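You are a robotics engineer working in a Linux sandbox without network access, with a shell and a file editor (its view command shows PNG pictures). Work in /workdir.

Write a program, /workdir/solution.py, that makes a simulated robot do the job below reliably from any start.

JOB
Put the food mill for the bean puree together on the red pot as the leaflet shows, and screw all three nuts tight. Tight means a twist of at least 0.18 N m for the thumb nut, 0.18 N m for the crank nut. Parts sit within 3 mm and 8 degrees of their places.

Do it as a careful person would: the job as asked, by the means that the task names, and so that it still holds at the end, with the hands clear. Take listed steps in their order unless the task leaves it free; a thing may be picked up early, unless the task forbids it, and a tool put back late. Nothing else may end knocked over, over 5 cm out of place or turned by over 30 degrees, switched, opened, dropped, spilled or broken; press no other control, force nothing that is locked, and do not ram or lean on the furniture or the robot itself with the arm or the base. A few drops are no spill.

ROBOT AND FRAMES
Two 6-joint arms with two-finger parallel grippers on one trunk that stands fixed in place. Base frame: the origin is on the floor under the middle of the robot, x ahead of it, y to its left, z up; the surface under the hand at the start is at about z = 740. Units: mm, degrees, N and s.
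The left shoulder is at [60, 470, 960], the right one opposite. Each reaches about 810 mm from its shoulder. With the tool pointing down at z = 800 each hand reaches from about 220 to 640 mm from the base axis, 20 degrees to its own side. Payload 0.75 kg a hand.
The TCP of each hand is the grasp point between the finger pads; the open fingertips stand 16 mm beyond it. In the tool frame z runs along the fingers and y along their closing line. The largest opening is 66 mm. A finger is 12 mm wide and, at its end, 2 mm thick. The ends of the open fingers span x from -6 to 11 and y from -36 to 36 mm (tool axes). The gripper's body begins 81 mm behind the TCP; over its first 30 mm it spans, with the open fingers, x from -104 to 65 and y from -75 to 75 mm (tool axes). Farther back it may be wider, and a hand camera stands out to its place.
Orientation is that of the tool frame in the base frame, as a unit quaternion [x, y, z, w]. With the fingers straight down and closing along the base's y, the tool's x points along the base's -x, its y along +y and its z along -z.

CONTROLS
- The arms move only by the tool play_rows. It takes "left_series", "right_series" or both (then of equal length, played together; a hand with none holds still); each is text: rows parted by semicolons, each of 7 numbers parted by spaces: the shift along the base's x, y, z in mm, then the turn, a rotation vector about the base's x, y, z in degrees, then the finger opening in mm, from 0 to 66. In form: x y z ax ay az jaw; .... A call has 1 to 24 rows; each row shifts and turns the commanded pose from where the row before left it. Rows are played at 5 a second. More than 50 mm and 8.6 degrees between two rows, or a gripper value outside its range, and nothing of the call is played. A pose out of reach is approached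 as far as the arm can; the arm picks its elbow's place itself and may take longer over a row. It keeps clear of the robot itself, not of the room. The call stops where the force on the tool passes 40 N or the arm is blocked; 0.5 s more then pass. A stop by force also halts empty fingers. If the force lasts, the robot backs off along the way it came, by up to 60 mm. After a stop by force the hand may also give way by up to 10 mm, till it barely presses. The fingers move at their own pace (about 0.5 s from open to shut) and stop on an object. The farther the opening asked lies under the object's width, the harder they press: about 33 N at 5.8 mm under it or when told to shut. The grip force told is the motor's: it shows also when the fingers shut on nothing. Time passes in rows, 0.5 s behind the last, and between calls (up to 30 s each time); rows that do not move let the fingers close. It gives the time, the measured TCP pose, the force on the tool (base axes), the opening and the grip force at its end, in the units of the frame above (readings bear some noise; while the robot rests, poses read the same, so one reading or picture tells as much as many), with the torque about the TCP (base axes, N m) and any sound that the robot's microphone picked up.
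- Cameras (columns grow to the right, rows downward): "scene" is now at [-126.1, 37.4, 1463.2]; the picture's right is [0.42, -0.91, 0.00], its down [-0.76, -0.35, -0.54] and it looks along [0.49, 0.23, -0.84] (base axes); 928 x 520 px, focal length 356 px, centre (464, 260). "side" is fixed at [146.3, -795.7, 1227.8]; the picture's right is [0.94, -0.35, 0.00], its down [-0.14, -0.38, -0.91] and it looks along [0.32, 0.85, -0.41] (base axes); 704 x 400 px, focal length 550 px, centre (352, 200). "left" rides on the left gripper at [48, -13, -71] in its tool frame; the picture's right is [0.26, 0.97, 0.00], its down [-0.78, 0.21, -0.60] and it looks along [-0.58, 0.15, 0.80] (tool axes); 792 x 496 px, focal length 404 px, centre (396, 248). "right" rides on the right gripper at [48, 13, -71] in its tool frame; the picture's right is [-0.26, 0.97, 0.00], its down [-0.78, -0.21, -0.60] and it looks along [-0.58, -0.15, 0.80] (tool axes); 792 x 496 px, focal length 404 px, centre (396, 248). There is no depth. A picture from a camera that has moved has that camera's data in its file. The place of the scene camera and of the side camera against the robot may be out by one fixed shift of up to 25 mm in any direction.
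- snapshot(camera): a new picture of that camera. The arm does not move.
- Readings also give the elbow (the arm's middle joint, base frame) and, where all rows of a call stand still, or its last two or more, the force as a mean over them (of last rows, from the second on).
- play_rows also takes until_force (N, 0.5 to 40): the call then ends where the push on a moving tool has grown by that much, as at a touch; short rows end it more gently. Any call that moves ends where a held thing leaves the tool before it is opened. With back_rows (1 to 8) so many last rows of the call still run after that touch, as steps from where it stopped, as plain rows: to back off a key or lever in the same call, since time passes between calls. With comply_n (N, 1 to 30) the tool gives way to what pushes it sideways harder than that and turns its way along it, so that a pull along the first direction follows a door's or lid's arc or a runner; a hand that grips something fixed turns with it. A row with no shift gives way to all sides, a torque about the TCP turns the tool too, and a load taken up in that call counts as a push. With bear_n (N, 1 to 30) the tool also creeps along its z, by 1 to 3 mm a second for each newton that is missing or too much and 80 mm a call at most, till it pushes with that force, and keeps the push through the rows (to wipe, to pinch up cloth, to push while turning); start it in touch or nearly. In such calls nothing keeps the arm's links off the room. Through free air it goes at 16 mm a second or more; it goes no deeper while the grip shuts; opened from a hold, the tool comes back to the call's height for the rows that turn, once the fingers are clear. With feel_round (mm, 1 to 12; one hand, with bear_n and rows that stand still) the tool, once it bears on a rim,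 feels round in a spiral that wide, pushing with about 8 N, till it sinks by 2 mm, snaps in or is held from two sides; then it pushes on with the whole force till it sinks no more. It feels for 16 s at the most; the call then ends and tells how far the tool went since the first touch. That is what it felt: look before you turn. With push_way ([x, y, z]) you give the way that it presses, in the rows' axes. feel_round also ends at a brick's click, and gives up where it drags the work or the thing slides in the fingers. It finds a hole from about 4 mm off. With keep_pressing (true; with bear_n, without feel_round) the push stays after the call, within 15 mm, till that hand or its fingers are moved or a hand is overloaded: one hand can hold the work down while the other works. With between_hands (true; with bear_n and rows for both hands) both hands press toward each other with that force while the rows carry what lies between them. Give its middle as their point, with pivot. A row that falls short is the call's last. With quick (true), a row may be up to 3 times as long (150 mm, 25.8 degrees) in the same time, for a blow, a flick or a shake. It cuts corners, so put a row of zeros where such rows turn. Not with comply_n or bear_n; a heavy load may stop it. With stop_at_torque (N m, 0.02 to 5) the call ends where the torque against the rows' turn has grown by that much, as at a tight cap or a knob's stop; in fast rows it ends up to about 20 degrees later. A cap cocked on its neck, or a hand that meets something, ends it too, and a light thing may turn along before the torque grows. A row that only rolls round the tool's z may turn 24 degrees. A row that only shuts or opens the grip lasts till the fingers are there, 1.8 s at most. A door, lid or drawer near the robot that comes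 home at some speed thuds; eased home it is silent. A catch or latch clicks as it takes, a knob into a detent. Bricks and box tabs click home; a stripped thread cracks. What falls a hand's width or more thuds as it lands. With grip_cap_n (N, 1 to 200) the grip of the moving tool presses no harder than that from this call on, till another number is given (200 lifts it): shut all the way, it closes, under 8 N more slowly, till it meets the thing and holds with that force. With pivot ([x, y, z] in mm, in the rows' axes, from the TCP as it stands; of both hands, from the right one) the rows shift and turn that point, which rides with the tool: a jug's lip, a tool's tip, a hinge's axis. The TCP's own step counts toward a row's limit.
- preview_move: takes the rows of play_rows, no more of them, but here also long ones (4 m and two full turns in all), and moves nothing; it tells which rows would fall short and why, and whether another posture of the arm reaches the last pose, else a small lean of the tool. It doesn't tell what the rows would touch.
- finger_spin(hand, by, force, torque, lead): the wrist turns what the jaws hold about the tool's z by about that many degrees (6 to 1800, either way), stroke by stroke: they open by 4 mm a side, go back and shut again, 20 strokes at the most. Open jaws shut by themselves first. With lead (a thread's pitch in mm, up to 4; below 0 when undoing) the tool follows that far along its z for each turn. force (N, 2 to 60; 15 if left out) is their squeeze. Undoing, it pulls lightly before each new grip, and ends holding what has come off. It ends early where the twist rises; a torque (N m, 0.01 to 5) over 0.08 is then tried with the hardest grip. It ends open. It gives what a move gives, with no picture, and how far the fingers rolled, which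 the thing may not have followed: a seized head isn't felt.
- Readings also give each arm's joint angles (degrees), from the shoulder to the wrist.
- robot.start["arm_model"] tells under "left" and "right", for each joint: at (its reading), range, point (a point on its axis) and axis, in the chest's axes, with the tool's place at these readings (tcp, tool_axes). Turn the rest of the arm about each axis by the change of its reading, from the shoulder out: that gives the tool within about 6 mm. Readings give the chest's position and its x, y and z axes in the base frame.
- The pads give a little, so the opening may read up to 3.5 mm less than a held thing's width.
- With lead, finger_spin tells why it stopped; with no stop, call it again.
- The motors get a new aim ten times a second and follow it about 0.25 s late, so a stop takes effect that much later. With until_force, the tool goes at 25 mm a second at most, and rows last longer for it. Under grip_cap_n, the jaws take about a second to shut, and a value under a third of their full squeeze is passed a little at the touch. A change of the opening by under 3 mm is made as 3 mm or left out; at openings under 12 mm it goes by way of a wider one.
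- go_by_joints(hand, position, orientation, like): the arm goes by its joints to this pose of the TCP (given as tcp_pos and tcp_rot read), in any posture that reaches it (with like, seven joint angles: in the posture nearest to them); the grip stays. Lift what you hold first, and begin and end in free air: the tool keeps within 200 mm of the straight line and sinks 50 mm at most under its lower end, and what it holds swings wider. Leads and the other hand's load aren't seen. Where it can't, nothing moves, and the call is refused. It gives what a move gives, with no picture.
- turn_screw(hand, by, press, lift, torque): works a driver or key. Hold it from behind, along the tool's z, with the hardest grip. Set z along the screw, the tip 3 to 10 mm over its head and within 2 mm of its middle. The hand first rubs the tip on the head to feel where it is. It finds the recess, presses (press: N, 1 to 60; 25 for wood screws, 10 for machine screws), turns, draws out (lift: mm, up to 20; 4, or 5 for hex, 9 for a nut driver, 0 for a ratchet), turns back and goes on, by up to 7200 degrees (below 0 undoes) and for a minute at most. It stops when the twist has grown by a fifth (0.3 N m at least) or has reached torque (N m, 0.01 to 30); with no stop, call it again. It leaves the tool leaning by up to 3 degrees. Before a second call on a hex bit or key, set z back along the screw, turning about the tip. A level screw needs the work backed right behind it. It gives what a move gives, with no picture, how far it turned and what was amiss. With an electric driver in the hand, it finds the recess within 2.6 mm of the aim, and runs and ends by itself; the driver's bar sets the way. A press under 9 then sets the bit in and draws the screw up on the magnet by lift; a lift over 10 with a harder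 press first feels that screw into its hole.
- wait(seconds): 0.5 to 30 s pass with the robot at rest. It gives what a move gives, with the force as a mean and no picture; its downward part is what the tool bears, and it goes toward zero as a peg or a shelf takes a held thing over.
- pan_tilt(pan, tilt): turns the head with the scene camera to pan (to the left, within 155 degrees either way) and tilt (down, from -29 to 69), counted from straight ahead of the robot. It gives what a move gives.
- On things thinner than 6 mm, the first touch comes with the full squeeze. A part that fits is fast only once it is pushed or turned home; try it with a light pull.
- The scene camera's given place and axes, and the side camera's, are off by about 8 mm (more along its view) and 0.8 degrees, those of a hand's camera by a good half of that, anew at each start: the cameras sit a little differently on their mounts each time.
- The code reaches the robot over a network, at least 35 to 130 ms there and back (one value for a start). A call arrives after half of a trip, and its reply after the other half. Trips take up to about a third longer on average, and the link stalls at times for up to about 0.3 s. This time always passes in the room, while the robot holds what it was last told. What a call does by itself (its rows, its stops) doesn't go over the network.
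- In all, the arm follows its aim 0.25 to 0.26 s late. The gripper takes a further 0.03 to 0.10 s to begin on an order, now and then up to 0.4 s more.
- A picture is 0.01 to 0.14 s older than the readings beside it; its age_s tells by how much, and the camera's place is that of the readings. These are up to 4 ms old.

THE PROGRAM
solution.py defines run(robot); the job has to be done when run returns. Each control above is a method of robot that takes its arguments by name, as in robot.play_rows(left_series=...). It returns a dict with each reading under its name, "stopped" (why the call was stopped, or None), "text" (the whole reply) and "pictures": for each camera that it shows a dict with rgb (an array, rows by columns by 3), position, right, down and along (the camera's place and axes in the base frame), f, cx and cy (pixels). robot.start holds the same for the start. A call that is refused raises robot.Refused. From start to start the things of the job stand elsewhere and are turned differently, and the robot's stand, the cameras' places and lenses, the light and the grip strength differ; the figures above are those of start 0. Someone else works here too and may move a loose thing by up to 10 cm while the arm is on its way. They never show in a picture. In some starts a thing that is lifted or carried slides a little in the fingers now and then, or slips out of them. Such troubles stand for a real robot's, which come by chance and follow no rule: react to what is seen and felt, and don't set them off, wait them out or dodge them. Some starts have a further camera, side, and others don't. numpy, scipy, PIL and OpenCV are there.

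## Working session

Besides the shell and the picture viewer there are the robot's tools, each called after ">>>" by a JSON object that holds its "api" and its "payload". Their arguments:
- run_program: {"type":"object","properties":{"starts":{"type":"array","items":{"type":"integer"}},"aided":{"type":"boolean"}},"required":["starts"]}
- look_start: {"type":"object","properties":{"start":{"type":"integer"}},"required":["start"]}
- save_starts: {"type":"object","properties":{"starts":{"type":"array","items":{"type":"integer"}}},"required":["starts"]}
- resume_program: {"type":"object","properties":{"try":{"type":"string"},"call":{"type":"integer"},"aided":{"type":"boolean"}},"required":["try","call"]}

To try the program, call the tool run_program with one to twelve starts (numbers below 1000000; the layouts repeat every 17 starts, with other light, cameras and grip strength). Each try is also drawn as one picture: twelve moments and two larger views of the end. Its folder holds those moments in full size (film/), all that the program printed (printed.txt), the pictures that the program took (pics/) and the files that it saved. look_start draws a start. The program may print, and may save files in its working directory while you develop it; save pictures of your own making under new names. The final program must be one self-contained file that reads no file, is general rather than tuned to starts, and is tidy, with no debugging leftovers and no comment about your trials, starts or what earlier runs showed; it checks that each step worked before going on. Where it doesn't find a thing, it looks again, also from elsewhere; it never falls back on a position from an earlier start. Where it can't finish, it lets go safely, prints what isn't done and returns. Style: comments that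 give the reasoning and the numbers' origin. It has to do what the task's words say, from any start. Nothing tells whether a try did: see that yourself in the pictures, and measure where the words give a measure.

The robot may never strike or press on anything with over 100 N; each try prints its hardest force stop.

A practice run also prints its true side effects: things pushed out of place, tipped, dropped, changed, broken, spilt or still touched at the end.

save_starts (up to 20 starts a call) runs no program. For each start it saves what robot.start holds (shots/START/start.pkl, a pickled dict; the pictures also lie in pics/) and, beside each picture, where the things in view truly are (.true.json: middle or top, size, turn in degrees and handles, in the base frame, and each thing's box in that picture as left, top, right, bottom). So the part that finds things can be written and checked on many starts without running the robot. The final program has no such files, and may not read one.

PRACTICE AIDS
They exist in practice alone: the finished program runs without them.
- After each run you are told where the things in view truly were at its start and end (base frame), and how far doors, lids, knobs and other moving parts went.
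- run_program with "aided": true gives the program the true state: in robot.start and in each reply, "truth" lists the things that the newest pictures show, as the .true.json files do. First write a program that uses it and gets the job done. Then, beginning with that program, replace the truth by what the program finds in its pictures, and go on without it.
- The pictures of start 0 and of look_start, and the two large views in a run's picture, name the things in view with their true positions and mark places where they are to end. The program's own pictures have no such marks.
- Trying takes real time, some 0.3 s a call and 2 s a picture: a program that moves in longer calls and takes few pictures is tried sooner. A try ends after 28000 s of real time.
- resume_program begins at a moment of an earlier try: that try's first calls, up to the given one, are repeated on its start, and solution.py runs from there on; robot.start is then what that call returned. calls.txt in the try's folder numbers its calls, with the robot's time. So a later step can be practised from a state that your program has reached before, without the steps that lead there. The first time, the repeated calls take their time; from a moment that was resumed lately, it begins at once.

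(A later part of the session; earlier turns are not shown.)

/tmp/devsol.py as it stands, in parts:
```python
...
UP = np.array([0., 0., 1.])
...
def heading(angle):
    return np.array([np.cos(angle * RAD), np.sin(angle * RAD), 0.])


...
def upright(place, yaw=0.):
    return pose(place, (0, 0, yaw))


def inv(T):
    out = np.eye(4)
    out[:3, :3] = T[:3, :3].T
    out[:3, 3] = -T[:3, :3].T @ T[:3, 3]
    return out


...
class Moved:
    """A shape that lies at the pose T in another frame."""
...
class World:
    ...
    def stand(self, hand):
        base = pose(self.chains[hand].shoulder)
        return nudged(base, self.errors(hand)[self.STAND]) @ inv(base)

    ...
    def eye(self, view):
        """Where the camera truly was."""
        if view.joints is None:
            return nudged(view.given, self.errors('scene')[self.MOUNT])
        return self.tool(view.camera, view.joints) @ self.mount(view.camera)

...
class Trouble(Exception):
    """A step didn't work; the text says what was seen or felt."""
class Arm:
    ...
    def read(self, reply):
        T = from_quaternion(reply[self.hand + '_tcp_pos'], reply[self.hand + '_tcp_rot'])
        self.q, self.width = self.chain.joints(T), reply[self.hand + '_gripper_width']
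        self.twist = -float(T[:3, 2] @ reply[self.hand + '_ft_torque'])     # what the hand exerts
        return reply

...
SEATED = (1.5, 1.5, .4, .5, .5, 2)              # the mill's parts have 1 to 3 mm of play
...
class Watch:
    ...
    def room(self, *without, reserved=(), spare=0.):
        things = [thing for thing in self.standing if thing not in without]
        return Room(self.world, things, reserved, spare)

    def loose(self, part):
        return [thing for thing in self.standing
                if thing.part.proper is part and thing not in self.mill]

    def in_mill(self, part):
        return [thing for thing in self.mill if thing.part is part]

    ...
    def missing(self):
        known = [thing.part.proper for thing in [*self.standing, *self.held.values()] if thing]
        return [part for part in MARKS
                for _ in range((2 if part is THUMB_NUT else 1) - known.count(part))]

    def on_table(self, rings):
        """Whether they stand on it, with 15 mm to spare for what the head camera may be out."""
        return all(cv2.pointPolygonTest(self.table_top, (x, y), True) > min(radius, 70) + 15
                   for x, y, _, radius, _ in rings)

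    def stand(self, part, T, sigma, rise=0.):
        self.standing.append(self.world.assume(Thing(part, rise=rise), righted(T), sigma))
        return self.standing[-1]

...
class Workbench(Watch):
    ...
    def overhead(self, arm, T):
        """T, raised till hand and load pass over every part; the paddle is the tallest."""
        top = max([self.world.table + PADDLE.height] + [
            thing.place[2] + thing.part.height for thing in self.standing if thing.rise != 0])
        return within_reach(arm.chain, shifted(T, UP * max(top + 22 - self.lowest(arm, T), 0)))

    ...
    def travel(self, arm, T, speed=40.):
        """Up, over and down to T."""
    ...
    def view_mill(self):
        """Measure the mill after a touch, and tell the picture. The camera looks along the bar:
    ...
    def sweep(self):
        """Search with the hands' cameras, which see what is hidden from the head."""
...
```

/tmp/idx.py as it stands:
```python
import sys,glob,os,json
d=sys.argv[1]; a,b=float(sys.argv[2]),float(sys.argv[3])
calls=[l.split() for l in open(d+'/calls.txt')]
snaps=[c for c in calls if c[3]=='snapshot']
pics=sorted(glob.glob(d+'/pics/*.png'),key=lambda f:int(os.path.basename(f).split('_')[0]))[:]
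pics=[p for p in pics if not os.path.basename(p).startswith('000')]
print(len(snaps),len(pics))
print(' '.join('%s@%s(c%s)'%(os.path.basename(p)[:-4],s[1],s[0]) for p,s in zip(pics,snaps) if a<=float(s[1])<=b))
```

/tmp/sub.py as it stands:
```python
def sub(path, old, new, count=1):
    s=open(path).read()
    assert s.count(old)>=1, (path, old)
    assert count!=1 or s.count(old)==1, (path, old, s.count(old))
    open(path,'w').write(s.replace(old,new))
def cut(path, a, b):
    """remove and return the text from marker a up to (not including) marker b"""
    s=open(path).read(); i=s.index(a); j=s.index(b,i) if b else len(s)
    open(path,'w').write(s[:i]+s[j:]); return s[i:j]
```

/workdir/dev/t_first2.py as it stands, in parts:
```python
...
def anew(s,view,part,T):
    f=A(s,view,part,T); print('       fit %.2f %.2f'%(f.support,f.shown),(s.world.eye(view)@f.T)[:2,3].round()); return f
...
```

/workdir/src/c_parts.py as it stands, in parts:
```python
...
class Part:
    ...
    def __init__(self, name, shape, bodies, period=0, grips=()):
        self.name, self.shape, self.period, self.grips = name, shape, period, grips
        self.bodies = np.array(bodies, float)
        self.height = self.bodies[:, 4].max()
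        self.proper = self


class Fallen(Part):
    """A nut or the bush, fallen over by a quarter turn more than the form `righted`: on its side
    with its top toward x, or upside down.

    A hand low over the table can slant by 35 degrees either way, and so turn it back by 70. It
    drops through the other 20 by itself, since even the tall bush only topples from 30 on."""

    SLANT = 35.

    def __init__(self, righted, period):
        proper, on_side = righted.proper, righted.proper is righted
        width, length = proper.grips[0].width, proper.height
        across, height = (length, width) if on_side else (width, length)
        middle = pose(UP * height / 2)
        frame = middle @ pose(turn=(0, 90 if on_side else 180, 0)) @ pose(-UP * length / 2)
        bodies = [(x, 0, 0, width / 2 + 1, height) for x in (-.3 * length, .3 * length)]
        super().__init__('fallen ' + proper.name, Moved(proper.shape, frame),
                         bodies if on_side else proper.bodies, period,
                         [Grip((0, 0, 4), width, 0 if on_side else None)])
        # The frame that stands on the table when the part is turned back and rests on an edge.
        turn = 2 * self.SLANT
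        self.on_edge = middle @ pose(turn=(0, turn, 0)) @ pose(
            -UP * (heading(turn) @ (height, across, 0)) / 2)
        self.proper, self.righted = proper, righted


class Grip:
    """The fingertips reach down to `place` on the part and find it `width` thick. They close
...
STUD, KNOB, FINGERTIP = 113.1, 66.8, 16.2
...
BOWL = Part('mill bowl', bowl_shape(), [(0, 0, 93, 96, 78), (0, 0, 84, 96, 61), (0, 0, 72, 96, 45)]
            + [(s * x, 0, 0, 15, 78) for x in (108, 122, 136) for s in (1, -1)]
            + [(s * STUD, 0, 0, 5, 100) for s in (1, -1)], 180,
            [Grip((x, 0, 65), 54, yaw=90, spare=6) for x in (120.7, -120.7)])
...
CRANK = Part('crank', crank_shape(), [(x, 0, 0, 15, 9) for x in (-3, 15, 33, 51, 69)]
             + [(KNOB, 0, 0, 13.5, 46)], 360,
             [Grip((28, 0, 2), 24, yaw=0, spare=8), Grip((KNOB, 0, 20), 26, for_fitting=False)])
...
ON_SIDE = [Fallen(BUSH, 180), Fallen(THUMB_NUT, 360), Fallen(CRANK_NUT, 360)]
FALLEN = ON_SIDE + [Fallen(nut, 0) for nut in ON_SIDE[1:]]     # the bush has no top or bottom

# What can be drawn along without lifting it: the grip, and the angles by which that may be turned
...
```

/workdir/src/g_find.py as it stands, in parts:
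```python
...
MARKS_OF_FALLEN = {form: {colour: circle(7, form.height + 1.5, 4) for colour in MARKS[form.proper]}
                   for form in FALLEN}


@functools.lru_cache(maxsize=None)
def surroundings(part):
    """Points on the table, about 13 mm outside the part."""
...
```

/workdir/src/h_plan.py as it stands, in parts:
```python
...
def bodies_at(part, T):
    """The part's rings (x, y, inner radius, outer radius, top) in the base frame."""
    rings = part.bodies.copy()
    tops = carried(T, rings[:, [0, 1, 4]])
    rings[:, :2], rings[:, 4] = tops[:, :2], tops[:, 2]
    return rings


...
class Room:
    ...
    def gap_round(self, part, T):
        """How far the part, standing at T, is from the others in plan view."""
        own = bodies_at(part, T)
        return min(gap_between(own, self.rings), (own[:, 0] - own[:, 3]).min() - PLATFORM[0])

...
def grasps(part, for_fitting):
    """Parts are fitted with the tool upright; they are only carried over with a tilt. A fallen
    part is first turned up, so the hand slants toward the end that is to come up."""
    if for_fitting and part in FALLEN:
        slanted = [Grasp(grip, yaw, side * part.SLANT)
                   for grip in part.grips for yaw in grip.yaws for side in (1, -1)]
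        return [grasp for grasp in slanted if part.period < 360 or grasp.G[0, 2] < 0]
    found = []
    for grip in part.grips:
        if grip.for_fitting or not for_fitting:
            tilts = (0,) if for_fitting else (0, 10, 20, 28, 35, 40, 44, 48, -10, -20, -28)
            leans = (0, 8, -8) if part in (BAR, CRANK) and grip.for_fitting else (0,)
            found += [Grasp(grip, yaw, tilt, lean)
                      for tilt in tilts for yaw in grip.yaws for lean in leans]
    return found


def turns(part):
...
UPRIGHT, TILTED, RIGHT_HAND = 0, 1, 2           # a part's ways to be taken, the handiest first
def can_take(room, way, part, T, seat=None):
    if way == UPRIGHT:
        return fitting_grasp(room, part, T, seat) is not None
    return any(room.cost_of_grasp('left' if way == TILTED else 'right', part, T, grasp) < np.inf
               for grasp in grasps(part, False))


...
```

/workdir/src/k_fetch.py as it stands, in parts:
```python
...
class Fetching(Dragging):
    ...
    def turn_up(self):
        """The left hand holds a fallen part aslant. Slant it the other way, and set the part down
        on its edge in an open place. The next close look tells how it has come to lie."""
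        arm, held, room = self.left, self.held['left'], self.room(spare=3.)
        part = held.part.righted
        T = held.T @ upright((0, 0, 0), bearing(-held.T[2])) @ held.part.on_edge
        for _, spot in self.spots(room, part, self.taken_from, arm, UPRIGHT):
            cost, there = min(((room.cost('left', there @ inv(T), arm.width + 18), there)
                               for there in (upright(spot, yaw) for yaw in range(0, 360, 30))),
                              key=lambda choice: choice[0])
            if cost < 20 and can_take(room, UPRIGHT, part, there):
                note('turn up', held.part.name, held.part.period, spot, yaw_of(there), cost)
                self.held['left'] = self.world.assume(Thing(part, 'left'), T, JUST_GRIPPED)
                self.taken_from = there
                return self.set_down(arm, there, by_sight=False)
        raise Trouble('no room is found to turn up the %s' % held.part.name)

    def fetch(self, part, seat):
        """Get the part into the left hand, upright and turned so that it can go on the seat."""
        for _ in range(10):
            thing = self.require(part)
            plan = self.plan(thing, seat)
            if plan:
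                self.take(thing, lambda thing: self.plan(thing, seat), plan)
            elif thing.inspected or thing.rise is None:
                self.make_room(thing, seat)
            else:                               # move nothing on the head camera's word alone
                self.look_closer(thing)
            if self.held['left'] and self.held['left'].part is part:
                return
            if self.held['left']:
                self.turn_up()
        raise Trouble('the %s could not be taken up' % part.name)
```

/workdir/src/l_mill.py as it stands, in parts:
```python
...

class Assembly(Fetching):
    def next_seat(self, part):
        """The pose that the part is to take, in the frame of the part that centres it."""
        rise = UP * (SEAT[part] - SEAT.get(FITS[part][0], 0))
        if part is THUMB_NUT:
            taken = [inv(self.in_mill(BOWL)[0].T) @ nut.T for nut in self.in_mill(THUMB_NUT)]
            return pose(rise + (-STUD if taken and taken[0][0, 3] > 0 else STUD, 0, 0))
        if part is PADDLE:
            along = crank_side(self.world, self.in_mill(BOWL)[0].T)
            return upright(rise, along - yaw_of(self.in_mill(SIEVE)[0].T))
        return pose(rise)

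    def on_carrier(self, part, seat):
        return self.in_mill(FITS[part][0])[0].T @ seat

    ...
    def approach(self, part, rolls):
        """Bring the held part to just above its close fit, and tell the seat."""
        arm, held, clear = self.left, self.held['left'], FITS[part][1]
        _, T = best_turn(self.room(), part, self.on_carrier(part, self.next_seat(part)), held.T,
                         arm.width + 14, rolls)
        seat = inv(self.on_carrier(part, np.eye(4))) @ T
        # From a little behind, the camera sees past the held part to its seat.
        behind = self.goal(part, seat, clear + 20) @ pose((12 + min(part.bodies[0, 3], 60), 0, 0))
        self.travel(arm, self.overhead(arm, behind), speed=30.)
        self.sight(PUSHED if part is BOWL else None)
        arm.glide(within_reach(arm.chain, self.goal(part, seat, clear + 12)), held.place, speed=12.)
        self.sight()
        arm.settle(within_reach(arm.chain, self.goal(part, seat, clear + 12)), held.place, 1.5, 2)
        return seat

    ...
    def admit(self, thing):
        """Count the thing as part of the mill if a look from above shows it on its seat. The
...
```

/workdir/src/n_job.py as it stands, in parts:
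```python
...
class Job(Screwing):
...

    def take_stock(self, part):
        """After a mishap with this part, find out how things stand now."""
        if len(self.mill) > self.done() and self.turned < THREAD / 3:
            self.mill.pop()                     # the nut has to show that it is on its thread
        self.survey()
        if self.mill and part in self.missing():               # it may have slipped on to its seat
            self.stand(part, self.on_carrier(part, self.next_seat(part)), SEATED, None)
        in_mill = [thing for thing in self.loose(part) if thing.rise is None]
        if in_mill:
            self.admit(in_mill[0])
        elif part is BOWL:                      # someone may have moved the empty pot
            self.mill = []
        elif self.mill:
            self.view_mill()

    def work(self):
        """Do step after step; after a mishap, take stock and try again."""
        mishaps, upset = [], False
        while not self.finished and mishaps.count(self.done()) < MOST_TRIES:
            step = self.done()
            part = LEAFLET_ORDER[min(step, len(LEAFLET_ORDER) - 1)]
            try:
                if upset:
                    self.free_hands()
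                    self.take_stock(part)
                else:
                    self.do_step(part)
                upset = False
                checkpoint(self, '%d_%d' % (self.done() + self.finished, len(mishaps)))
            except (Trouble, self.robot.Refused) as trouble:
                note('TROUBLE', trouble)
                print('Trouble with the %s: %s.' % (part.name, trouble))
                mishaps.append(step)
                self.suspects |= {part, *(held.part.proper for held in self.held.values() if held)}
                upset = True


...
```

```bash
cd /workdir && cat > /tmp/e2.py <<'E'
exec(open('/tmp/sub.py').read())
sub('src/c_parts.py','''    """A nut or the bush, fallen over by a quarter turn more than the form `righted`: on its side
    with its top toward x, or upside down.
''','''    """A nut, the bush or the crank's knob, fallen over by a quarter turn more than the form
    `righted`: on its side with its top toward x, or upside down. The crank's arm then stands on
    its edge and points along y, to the given `side`.
''')
sub('src/c_parts.py','''    def __init__(self, righted, period):
''','''    def __init__(self, righted, period, side=0):
''')
sub('src/c_parts.py','''        bodies = [(x, 0, 0, width / 2 + 1, height) for x in (-.3 * length, .3 * length)]
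        super().__init__('fallen ' + proper.name, Moved(proper.shape, frame),
                         bodies if on_side else proper.bodies, period,
                         [Grip((0, 0, 4), width, 0 if on_side else None)])
''','''        bodies = [(x, 0, 0, width / 2 + 1, height) for x in (-.3 * length, .3 * length)]
        own, grip = np.eye(4), Grip((0, 0, 4), width, 0 if on_side else None)
        if side:                                # the knob is thickest toward its top
            own, grip = inv(upright((KNOB, 0, 0), 90 * side)), Grip((6, 0, 4), 25, 0)
            bodies += [(-19, side * y, 0, 9, height) for y in range(-6, 76, 13)]
        super().__init__('fallen ' + proper.name, Moved(proper.shape, frame @ own),
                         bodies if on_side else proper.bodies, period, [grip])
''')
sub('src/c_parts.py','''            -UP * (heading(turn) @ (height, across, 0)) / 2)
        self.proper, self.righted = proper, righted
''','''            -UP * (heading(turn) @ (height, across, 0)) / 2) @ own
        self.proper, self.righted, self.side = proper, righted, side
''')
sub('src/c_parts.py','''FALLEN = ON_SIDE + [Fallen(nut, 0) for nut in ON_SIDE[1:]]     # the bush has no top or bottom
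''','''FALLEN_CRANKS = [Fallen(CRANK, 360, side) for side in (1, -1)]
FALLEN = ON_SIDE + FALLEN_CRANKS + [Fallen(nut, 0) for nut in ON_SIDE[1:]]     # the bush has no top
''')
sub('src/g_find.py','''                   for form in FALLEN}
''','''                   for form in FALLEN}
MARKS_OF_FALLEN.update({form: {'pale': [(-18.7, form.side * y, 24.6) for y in range(0, 75, 12)],
                               'warm': [(x, 0, 25.6) for x in (0, 6, 12)]}
                        for form in FALLEN_CRANKS})
''')
sub('src/h_plan.py','''                      for tilt in tilts for yaw in grip.yaws for lean in leans]
    return found
''','''                      for tilt in tilts for yaw in grip.yaws for lean in leans]
    # Tilted by over 20 degrees toward a fallen crank's arm, a finger would meet that.
    return [grasp for grasp in found if part not in FALLEN_CRANKS or grasp.G[0, 2] < .35]
''')
sub('src/k_fetch.py','''            if cost < 20 and can_take(room, UPRIGHT, part, there):
''','''            if (cost < 20 and room.gap_round(part, there) > 10
                    and self.on_table(bodies_at(part, there))
                    and can_take(room, UPRIGHT, part, there)):
''')
sub('src/k_fetch.py','''                self.turn_up()
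        raise Trouble(''','''                self.turn_up()
        # If it was thought to lie in the mill, the fingers have shown that it doesn't.
        self.standing = [thing for thing in self.standing if thing.rise == 0 or thing in self.mill]
        raise Trouble(''')
sub('src/l_mill.py','''class Assembly(Fetching):
''','''class Assembly(Fetching):
    offered = None              # how many parts the mill had when one was last brought over it

''')
sub('src/l_mill.py','''        self.travel(arm, self.overhead(arm, behind), speed=30.)
''','''        self.offered = len(self.mill)
        self.travel(arm, self.overhead(arm, behind), speed=30.)
''')
cut('src/n_job.py','''        if self.mill and part in self.missing():               # it may''','''    def work(self):''')
sub('src/n_job.py','''    def work(self):''','''        in_mill = [thing for thing in self.loose(part) if thing.rise is None]
        if in_mill:
            self.admit(in_mill[0])
        elif not self.expect_on_seat(part) and part is BOWL:   # the empty pot may have been moved
            self.mill = []
        elif self.mill:
            self.view_mill()

    def work(self):''')
sub('src/n_job.py','''    def take_stock(self, part):''','''    def expect_on_seat(self, part):
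        """A part that was brought over the mill and is nowhere on the table may have dropped on
        to its seat. But a bare seat has edges much like the part's, so it isn't admitted by
        sight: the fingers have to find it there, and lay it anew."""
        if self.offered != len(self.mill) or part not in self.missing():
            return None
        self.sweep()
        if part not in self.missing():
            return None
        return self.stand(part, self.on_carrier(part, self.next_seat(part)), SEATED, None)

    def take_stock(self, part):''')
E
python /tmp/e2.py; sed -n '/def expect_on_seat/,/def work/p' src/n_job.py; cat /tmp/sub.py; cat build.py
```

```text
    def expect_on_seat(self, part):
        """A part that was brought over the mill and is nowhere on the table may have dropped on
        to its seat. But a bare seat has edges much like the part's, so it isn't admitted by
        sight: the fingers have to find it there, and lay it anew."""
        if self.offered != len(self.mill) or part not in self.missing():
            return None
        self.sweep()
        if part not in self.missing():
            return None
        return self.stand(part, self.on_carrier(part, self.next_seat(part)), SEATED, None)

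    def take_stock(self, part):
        """After a mishap with this part, find out how things stand now."""
        if len(self.mill) > self.done() and self.turned < THREAD / 3:
            self.mill.pop()                     # the nut has to show that it is on its thread
        self.survey()
        in_mill = [thing for thing in self.loose(part) if thing.rise is None]
        if in_mill:
            self.admit(in_mill[0])
        elif not self.expect_on_seat(part) and part is BOWL:   # the empty pot may have been moved
            self.mill = []
        elif self.mill:
            self.view_mill()

    def work(self):
def sub(path, old, new, count=1):
    s=open(path).read()
    assert s.count(old)>=1, (path, old)
    assert count!=1 or s.count(old)==1, (path, old, s.count(old))
    open(path,'w').write(s.replace(old,new))
def cut(path, a, b):
    """remove and return the text from marker a up to (not including) marker b"""
    s=open(path).read(); i=s.index(a); j=s.index(b,i) if b else len(s)
    open(path,'w').write(s[:i]+s[j:]); return s[i:j]
import sys,glob,re,ast
# build.py final | build.py [extra files...]: concatenates src/ (and development extras) into solution.py
final=sys.argv[1:]==['final']
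text=''.join(open(f).read() for f in sorted(glob.glob('/workdir/src/[0a-z]_*.py'))+([] if final else sys.argv[1:]))
if final:
    text=''.join(l for l in text.splitlines(True) if not re.match(r'\s*(if thing is not former: )?(note|trace|checkpoint)\(',l))
    for i,l in enumerate(text.splitlines()):
        if len(l)>100: print('long',i+1,len(l),l.strip()[:70])
    assert not re.search(r'(?<!np.)\b(note|trace|checkpoint)\(',text)
    # names that are bound but never used
    tree=ast.parse(text)
    for f in ast.walk(tree):
        if isinstance(f,ast.FunctionDef):
            names=[n for n in ast.walk(f) if isinstance(n,ast.Name)]
            used={n.id for n in names if isinstance(n.ctx,ast.Load)}
            for x in {n.id for n in names if isinstance(n.ctx,ast.Store)}|{a.arg for a in f.args.args}:
                if x not in used and x not in('_','self'): print('unused',x,'in',f.name)
    for w in set(re.findall(r'(?:def|class) (\w+)',text))|set(re.findall(r'\b[A-Z][A-Z_]{2,}\b',text))|set(re.findall(r'self\.(\w+)',text)):
        if len(re.findall(r'\b%s\b'%w,text))==1 and w not in('run',): print('once',w)
open('/workdir/solution.py','w').write(text)
compile(text,'solution.py','exec')
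```

```bash
cd /workdir && ls && wc -l src/* && cmp solution.py old/final_035.py && echo same && ls /tmp/sub.py /tmp/idx.py && diff -r old/src_036 src
```

```text
build.py
dev
old
pics
runs
shots
solution.py
src
start0
    14 src/0_header.py
   106 src/a_geometry.py
   117 src/b_shapes.py
   211 src/c_parts.py
   197 src/d_vision.py
   242 src/e_world.py
   191 src/f_arm.py
   171 src/g_find.py
   242 src/h_plan.py
   486 src/i_hands.py
   173 src/j_drag.py
   225 src/k_fetch.py
   155 src/l_mill.py
   174 src/m_nuts.py
   111 src/n_job.py
  2815 total
same
/tmp/idx.py
/tmp/sub.py
diff -r old/src_036/c_parts.py src/c_parts.py
19,20c19,21
<     """A nut or the bush, fallen over by a quarter turn more than the form `righted`: on its side
<     with its top toward x, or upside down.
---
>     """A nut, the bush or the crank's knob, fallen over by a quarter turn more than the form
>     `righted`: on its side with its top toward x, or upside down. The crank's arm then stands on
>     its edge and points along y, to the given `side`.
27c28
<     def __init__(self, righted, period):
---
>     def __init__(self, righted, period, side=0):
34,36c35,40
<         super().__init__('fallen ' + proper.name, Moved(proper.shape, frame),
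<                          bodies if on_side else proper.bodies, period,
<                          [Grip((0, 0, 4), width, 0 if on_side else None)])
---
>         own, grip = np.eye(4), Grip((0, 0, 4), width, 0 if on_side else None)
>         if side:                                # the knob is thickest toward its top
>             own, grip = inv(upright((KNOB, 0, 0), 90 * side)), Grip((6, 0, 4), 25, 0)
>             bodies += [(-19, side * y, 0, 9, height) for y in range(-6, 76, 13)]
>         super().__init__('fallen ' + proper.name, Moved(proper.shape, frame @ own),
>                          bodies if on_side else proper.bodies, period, [grip])
40,41c44,45
<             -UP * (heading(turn) @ (height, across, 0)) / 2)
<         self.proper, self.righted = proper, righted
---
>             -UP * (heading(turn) @ (height, across, 0)) / 2) @ own
>         self.proper, self.righted, self.side = proper, righted, side
192c196,197
< FALLEN = ON_SIDE + [Fallen(nut, 0) for nut in ON_SIDE[1:]]     # the bush has no top or bottom
---
> FALLEN_CRANKS = [Fallen(CRANK, 360, side) for side in (1, -1)]
> FALLEN = ON_SIDE + FALLEN_CRANKS + [Fallen(nut, 0) for nut in ON_SIDE[1:]]     # the bush has no top
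diff -r old/src_036/g_find.py src/g_find.py
26a27,29
> MARKS_OF_FALLEN.update({form: {'pale': [(-18.7, form.side * y, 24.6) for y in range(0, 75, 12)],
>                                'warm': [(x, 0, 25.6) for x in (0, 6, 12)]}
>                         for form in FALLEN_CRANKS})
diff -r old/src_036/h_plan.py src/h_plan.py
143c143,144
<     return found
---
>     # Tilted by over 20 degrees toward a fallen crank's arm, a finger would meet that.
>     return [grasp for grasp in found if part not in FALLEN_CRANKS or grasp.G[0, 2] < .35]
diff -r old/src_036/i_hands.py src/i_hands.py
77a78,90
>     def measure_fingers(self, arm, view):
>         """They tell where the camera sits. Their long edges also fit some mm off, where only the
>         tips miss, so the first fit is begun from all over the range of the camera's mount."""
>         fingers, shape = self.fingers[arm.hand], finger_shape(arm.width)
>         seen, covariance = self.world.expect(view, fingers)
>         shifts = [(0, 0, 0)] if fingers.fits else [
>             (x, y, z) for x in (-4, 4) for y in (-4, 4) for z in range(-10, 11, 5)]
>         fit = max((fit_twice(view, shape, seen @ pose(shift), covariance) for shift in shifts),
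>                   key=lambda fit: fit.support)
>         note('fingers', arm.hand, fit.support)
>         if fit.support > GOOD_FIT:
>             self.world.learn(fingers, fit)
> 
80c93
<         view, fingers = arm.look(), self.fingers[arm.hand]
---
>         view = arm.look()
84,87c97,98
<         if arm.width > 60 and len(fingers.fits) < 6:            # they tell where the camera sits
<             fit = fit_twice(view, finger_shape(arm.width), *self.world.expect(view, fingers))
<             if fit.support > GOOD_FIT:
<                 self.world.learn(fingers, fit)
---
>         if arm.width > 60 and len(self.fingers[arm.hand].fits) < 6:
>             self.measure_fingers(arm, view)
diff -r old/src_036/k_fetch.py src/k_fetch.py
199c199,201
<             if cost < 20 and can_take(room, UPRIGHT, part, there):
---
>             if (cost < 20 and room.gap_round(part, there) > 10
>                     and self.on_table(bodies_at(part, there))
>                     and can_take(room, UPRIGHT, part, there)):
220a223,224
>         # If it was thought to lie in the mill, the fingers have shown that it doesn't.
>         self.standing = [thing for thing in self.standing if thing.rise == 0 or thing in self.mill]
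diff -r old/src_036/l_mill.py src/l_mill.py
18a19,20
>     offered = None              # how many parts the mill had when one was last brought over it
> 
48a51
>         self.offered = len(self.mill)
diff -r old/src_036/n_job.py src/n_job.py
53a54,64
>     def expect_on_seat(self, part):
>         """A part that was brought over the mill and is nowhere on the table may have dropped on
>         to its seat. But a bare seat has edges much like the part's, so it isn't admitted by
>         sight: the fingers have to find it there, and lay it anew."""
>         if self.offered != len(self.mill) or part not in self.missing():
>             return None
>         self.sweep()
>         if part not in self.missing():
>             return None
>         return self.stand(part, self.on_carrier(part, self.next_seat(part)), SEATED, None)
> 
59,60d69
<         if self.mill and part in self.missing():               # it may have slipped on to its seat
<             self.stand(part, self.on_carrier(part, self.next_seat(part)), SEATED, None)
64c73
<         elif part is BOWL:                      # someone may have moved the empty pot
---
>         elif not self.expect_on_seat(part) and part is BOWL:   # the empty pot may have been moved
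```

```bash
cd /workdir && cat build.py && cat dev/hooks.py && cat dev/t_tip.py && cat dev/t_drop.py
```

```text
import sys,glob,re,ast
# build.py final | build.py [extra files...]: concatenates src/ (and development extras) into solution.py
final=sys.argv[1:]==['final']
text=''.join(open(f).read() for f in sorted(glob.glob('/workdir/src/[0a-z]_*.py'))+([] if final else sys.argv[1:]))
if final:
    text=''.join(l for l in text.splitlines(True) if not re.match(r'\s*(if thing is not former: )?(note|trace|checkpoint)\(',l))
    for i,l in enumerate(text.splitlines()):
        if len(l)>100: print('long',i+1,len(l),l.strip()[:70])
    assert not re.search(r'(?<!np.)\b(note|trace|checkpoint)\(',text)
    # names that are bound but never used
    tree=ast.parse(text)
    for f in ast.walk(tree):
        if isinstance(f,ast.FunctionDef):
            names=[n for n in ast.walk(f) if isinstance(n,ast.Name)]
            used={n.id for n in names if isinstance(n.ctx,ast.Load)}
            for x in {n.id for n in names if isinstance(n.ctx,ast.Store)}|{a.arg for a in f.args.args}:
                if x not in used and x not in('_','self'): print('unused',x,'in',f.name)
    for w in set(re.findall(r'(?:def|class) (\w+)',text))|set(re.findall(r'\b[A-Z][A-Z_]{2,}\b',text))|set(re.findall(r'self\.(\w+)',text)):
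        if len(re.findall(r'\b%s\b'%w,text))==1 and w not in('run',): print('once',w)
open('/workdir/solution.py','w').write(text)
compile(text,'solution.py','exec')


# ======================= development hooks =======================
import pickle, os, time, sys
np.set_printoptions(suppress=True, linewidth=220, precision=2)
NAMES={'enamel pot':POT,'mill bowl':BOWL,'sieve disc':SIEVE,'mill paddle':PADDLE,'spacer bush':BUSH,'bridge bar':BAR,'crank':CRANK,'thumb nut':THUMB_NUT,'crank nut':CRANK_NUT}
DEV={'calls':0,'t':0,'truth':{},'n':0,'last':None}
class Proxy:
    def __init__(self,robot): self._r=robot; self.start=robot.start; self.Refused=robot.Refused
    def __getattr__(self,name):
        f=getattr(self._r,name)
        def call(**k):
            o=f(**k); DEV['calls']+=1; DEV['t']=o.get('t',DEV['t'])
            if 'left_tcp_pos' in o: DEV['last']=o
            if 'left_tcp_pos' in o and name!='snapshot':
                with open('replies.txt','a') as g: print(DEV['calls'],name,'%.1f'%o['t'],*['%s %s'%(h[0].upper(),' '.join('%.2f'%x for x in [*o[h+'_tcp_pos'],*o[h+'_joint angles'],o[h+'_gripper_width'],o[h+'_grip_force'],*o[h+'_wrist_force'],*o[h+'_ft_torque']])) for h in ('left','right')],'L' if 'left_series' in k else 'R',file=g)
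            if o.get('sound'): note('SOUND',o['sound'])
            if o.get('stopped') and 'torque' not in o['stopped']: note('STOPPED',o['stopped'])
            if o.get('truth'):
                DEV['truth']=o['truth']
                with open('truth.txt','a') as g:
                    for t in truths():
                        if t['name'] in NAMES: print(DEV['calls'],t['name'],t['centre'],'yaw',t['yaw'],'tilt',t['tilt'],t['foot_top_z'],file=g)
            return o
        return call
def note(*a):
    with open('notes.txt','a') as f: print('[%d %.0fs]'%(DEV['calls'],DEV['t']),*[np.round(x,2) if isinstance(x,(float,np.floating)) else x for x in a],file=f)
def truths():
    t=DEV['truth']; return t['things'] if isinstance(t,dict) else t
TRACE={'view':None,'items':[]}
def flush_trace():
    v=TRACE['view']
    if v is not None and TRACE['items']:
        im=cv2.resize(TRACE['rgb'][...,::-1],None,fx=2,fy=2,interpolation=cv2.INTER_CUBIC)
        for k,(name,pix,good,sup,shown) in enumerate(TRACE['items']):
            for p in pix: cv2.circle(im,tuple(np.rint(((p+.5)*2-.5)*16).astype(int)),16,(0,255,0) if good else (255,0,255),-1,cv2.LINE_AA,4)
            cv2.putText(im,'%s %.2f %.2f'%(name,sup,shown),(8,28+26*k),0,.8,(0,200,0) if good else (255,0,255),2)
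        cv2.imwrite('fit_%04d.jpg'%TRACE['call'],im,[cv2.IMWRITE_JPEG_QUALITY,70])
    TRACE['items']=[]
def trace(bench,view,thing,fit,good):
    if view is not TRACE['view']: flush_trace(); TRACE.update(view=view,rgb=view.rgb,call=DEV['calls'])
    T0=bench.world.seen_from(view,thing)
    o=Outline(view,thing.shape,fit.T,bench.covering(view,thing))
    TRACE['items'].append((thing.part.name+('*' if thing.hand else ''),o.pixels,good,fit.support,fit.shown))
    with open('fits.txt','a') as f: print(DEV['calls'],view.camera,thing.part.name,'held' if thing.hand else '','OK' if good else '--','sup %.2f shown %.2f'%(fit.support,fit.shown),change_between(T0,fit.T),file=f)
def _named():
    out={k:v for k,v in globals().items() if isinstance(v,Part) or (isinstance(v,type) and v.__module__==Part.__module__)}
    out.update({'FALLEN%d'%i:v for i,v in enumerate(FALLEN)}); out['FALLEN']=FALLEN
    for k,v in list(out.items()):
        if isinstance(v,Part):
            for i,g in enumerate(v.grips): out['%s.%d'%(k,i)]=g
    return out
def checkpoint(job,label,extra=None):
    flush_trace()
    ids={id(v):k for k,v in _named().items()}; ids[id(job.robot)]='robot'
    class P(pickle.Pickler):
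        def persistent_id(s,o): return ids.get(id(o))
    with open('ck_%s.pkl'%label,'wb') as f: P(f).dump((job,DEV['calls'],extra))
    note('=== checkpoint',label,'call',DEV['calls'],'cpu %.0f'%time.process_time())
def restore(robot,path):
    names=_named(); names['robot']=robot
    class U(pickle.Unpickler):
        def persistent_load(s,k): return names[k]
    job,DEV['calls'],extra=U(open(path,'rb')).load()
    if not hasattr(job,'suspects'): job.suspects=set()
    for t in job.standing: t.__dict__.setdefault('inspected',False)
    return job,extra
_run=globals().get('run')
def run(robot):
    robot=Proxy(robot)
    try: (globals().get('main') or _run)(robot)
    finally: flush_trace(); note('end cpu %.0f'%time.process_time())


def small(): return [(t['name'],t['centre'],t['tilt'],t['yaw']) for t in truths() if t['name'] in ('thumb nut','crank nut','spacer bush')]
def tip(job,thing,rng,twice):
    """knock the upright part over on purpose, to have something to practise on"""
    arm,part=job.left,thing.part
    for _ in range(3):
        room=job.room(thing)
        gs=[Grasp(part.grips[0],y,t) for y in range(0,360,15) for t in (35,-35)]
        cs=[room.cost_of_grasp('left',part,thing.T,g) for g in gs]
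        if min(cs)<np.inf: break
        planner=lambda t: job.plan_move(t,[(job.left,UPRIGHT),(job.right,UPRIGHT)])
        plan=planner(thing)
        if not plan: return note('cannot tip',part.name)
        job.take(thing,planner,plan); thing=job.standing[-1]
        if thing.part is not part: return
    else: return
    g=gs[int(np.argmin(cs))]
    thing=job.inspect(arm,thing,thing.T@Grasp(g.grip,g.yaw,0).G)
    if not thing or not job.pick(arm,thing,g): return
    held=job.held['left']; form=[f for f in ON_SIDE if f.proper is part][0]
    w,l=part.grips[0].width,part.height
    T=held.T@upright((0,0,0),bearing(-held.T[2]))@pose(UP*l/2)@pose(turn=(0,70,0))@pose(-UP*(heading(70)@(l,w,0))/2)
    room=job.room(spare=3.); done=False
    spots=job.spots(room,form,job.taken_from,arm,UPRIGHT)[:400]
    for i in rng.permutation(len(spots)):
        there=upright(spots[i][1],rng.uniform(0,360))
        if room.cost('left',there@inv(T),46)<20 and (not twice or can_take(room,UPRIGHT,form,there)): break
    job.held['left']=job.world.assume(Thing(form,'left'),T,JUST_GRIPPED)     # top is truly toward -x
    job.set_down(arm,there,by_sight=False)
    thing=job.standing[-1]
    job.travel(arm,job.viewpoint(arm,level(arm.tool),thing.place,240)); v=job.look(arm)
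    note('tipped',part.name,there[:2,3],'top toward',wrap(yaw_of(there)+180),small())
    if twice and part is not BUSH:
        g=fitting_grasp(job.room(thing),form,thing.T,None)
        if job.confirm(v,thing,NUDGED) and g and job.pick(arm,thing,g):
            job.turn_up(); thing=job.standing[-1]
            job.travel(arm,job.viewpoint(arm,level(arm.tool),thing.place,240)); job.look(arm)
            note('tipped twice',small())
    return thing
def main(robot):
    job=Job(robot); job.survey()
    seed=int(robot.start['left_tcp_pos'][0]*10); rng=np.random.default_rng(seed)
    things=job.loose(THUMB_NUT)+job.loose(CRANK_NUT)+job.loose(BUSH)
    things.sort(key=lambda t:norm(t.place-job.left.chain.shoulder))
    twice={THUMB_NUT:True,CRANK_NUT:bool(seed%2),BUSH:False}
    for thing in things:
        try:
            if thing in job.standing: tip(job,thing,rng,twice[thing.part])
            twice[THUMB_NUT]&=thing.part is not THUMB_NUT
        except (Trouble,robot.Refused) as e:
            note('TROUBLE',e); job.free_hands()
    job.park(job.left); job.park(job.right); robot.snapshot(camera='scene')
    note('STATE',small())
    job.standing=[t for t in job.standing if t.part.proper not in (THUMB_NUT,CRANK_NUT,BUSH)]
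    checkpoint(job,'tipped')
    recover(job,robot)
def recover(job,robot):
    job.suspects={BUSH,THUMB_NUT,CRANK_NUT}
    for part in (BUSH,THUMB_NUT,THUMB_NUT,CRANK_NUT):
        try:
            job.fetch(part,None)
            job.set_down(job.left,job.taken_from); t=job.standing[-1]
            if part is THUMB_NUT and not job.in_mill(THUMB_NUT): job.mill.append(t)
            job.survey(); note('FETCHED',part.name,small())
        except (Trouble,robot.Refused) as e:
            note('TROUBLE',e); job.free_hands()
    job.mill=[]; job.free_hands()
_main=main
def main(robot):
    if robot.start['t']<1: return _main(robot)
    import glob
    for f in glob.glob('/workdir/runs/03[2-9]*/notes.txt'):
        for l in open(f):
            if '=== checkpoint tipped' in l and abs(float(l.split()[1][:-2])-robot.start['t'])<2:
                job,_=restore(robot,f.replace('notes.txt','ck_tipped.pkl'))
                for arm in (job.left,job.right): arm.read(robot.start)
                return recover(job,robot)
    print('no checkpoint')


def main(robot):
    job=Job(robot); job.survey()
    rng=np.random.default_rng(int(robot.start['left_tcp_pos'][0]*10))
    for thing in [t for p in (THUMB_NUT,CRANK_NUT,BUSH,CRANK) for t in job.loose(p)]:
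        try:
            def planner(thing):
                for arm in (job.left,job.right):
                    room=job.room(thing)
                    g=fitting_grasp(room,thing.part,thing.T,None) if arm is job.left else None
                    c=carrying_grasps(room,arm.hand,thing.part,thing.T)
                    if g or c: return arm,g or c[0][1],None
            plan=planner(thing)
            if not plan: continue
            job.take(thing,planner,plan)
            arm=plan[0]
            if not job.held[arm.hand]: continue
            here=arm.tool[:3,3]; room=job.room()
            best=None
            for a in range(0,360,15):
                p=here+150*heading(a)
                r=norm((p-arm.chain.shoulder)[:2])
                if r>540 or r<260 or not job.on_table([(p[0],p[1],0,90,0)]): continue
                gap=room.gap_round(THUMB_NUT,upright(p))+rng.uniform(0,20)
                if best is None or gap>best[0]: best=(gap,a)
            if best is None: job.free_hands(); continue
            d=heading(best[1])
            rows=['0 0 20 0 0 0 0','0 0 20 0 0 0 0']+['%.1f %.1f 0 0 0 0 %d'%(*(s*d[:2]),0 if i<4 else 66) for i,s in enumerate([10,20,30,30,30,30,20])]
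            rows[0]='%.1f %.1f 20 0 0 0 0'%tuple(10*d[:2])
            r=robot.play_rows(**{arm.hand+'_series':';'.join(rows)})
            arm.jaw=66.; arm.take_over(r); job.held[arm.hand]=None
            note('dropped',thing.part.name,r['stopped'],arm.tool[:3,3])
            arm.play([np.zeros(6)]*8)
            job.park(arm)
            robot.snapshot(camera='scene')
            note('truth',[(t['name'],t['centre'],t['tilt'],t['yaw']) for t in truths() if t['name'] in ('thumb nut','crank nut','spacer bush','crank')])
            for t in truths():
                if t['name'] in NAMES and NAMES[t['name']] is thing.part: pass
        except (Trouble,robot.Refused) as e:
            note('TROUBLE',e); job.free_hands()
    job.park(job.left); job.park(job.right)
    robot.snapshot(camera='scene')
    checkpoint(job,'dropped')
    for t in list(truths()):
        if t['name'] in ('thumb nut','crank nut','spacer bush','crank') and t['centre'][2]>700:
            p=np.array(t['centre'],float)
            arm=min((job.left,job.right),key=lambda a:norm(a.chain.shoulder-p)+(0 if a is job.left else 150))
            job.park(arm.other)
            tool=upright((0,0,0),bearing(p-arm.chain.shoulder))@DOWN
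            job.travel(arm,job.viewpoint(arm,tool,p,240))
            v=job.look(arm); job.measure_others(v,None)
            pickle.dump((t,v.rgb,v.given,v.f,v.centre,v.camera,v.joints,job.world.eye(v),job.world.table),open('close_%d.pkl'%DEV['calls'],'wb'))
    job.park(job.left); job.park(job.right)
```

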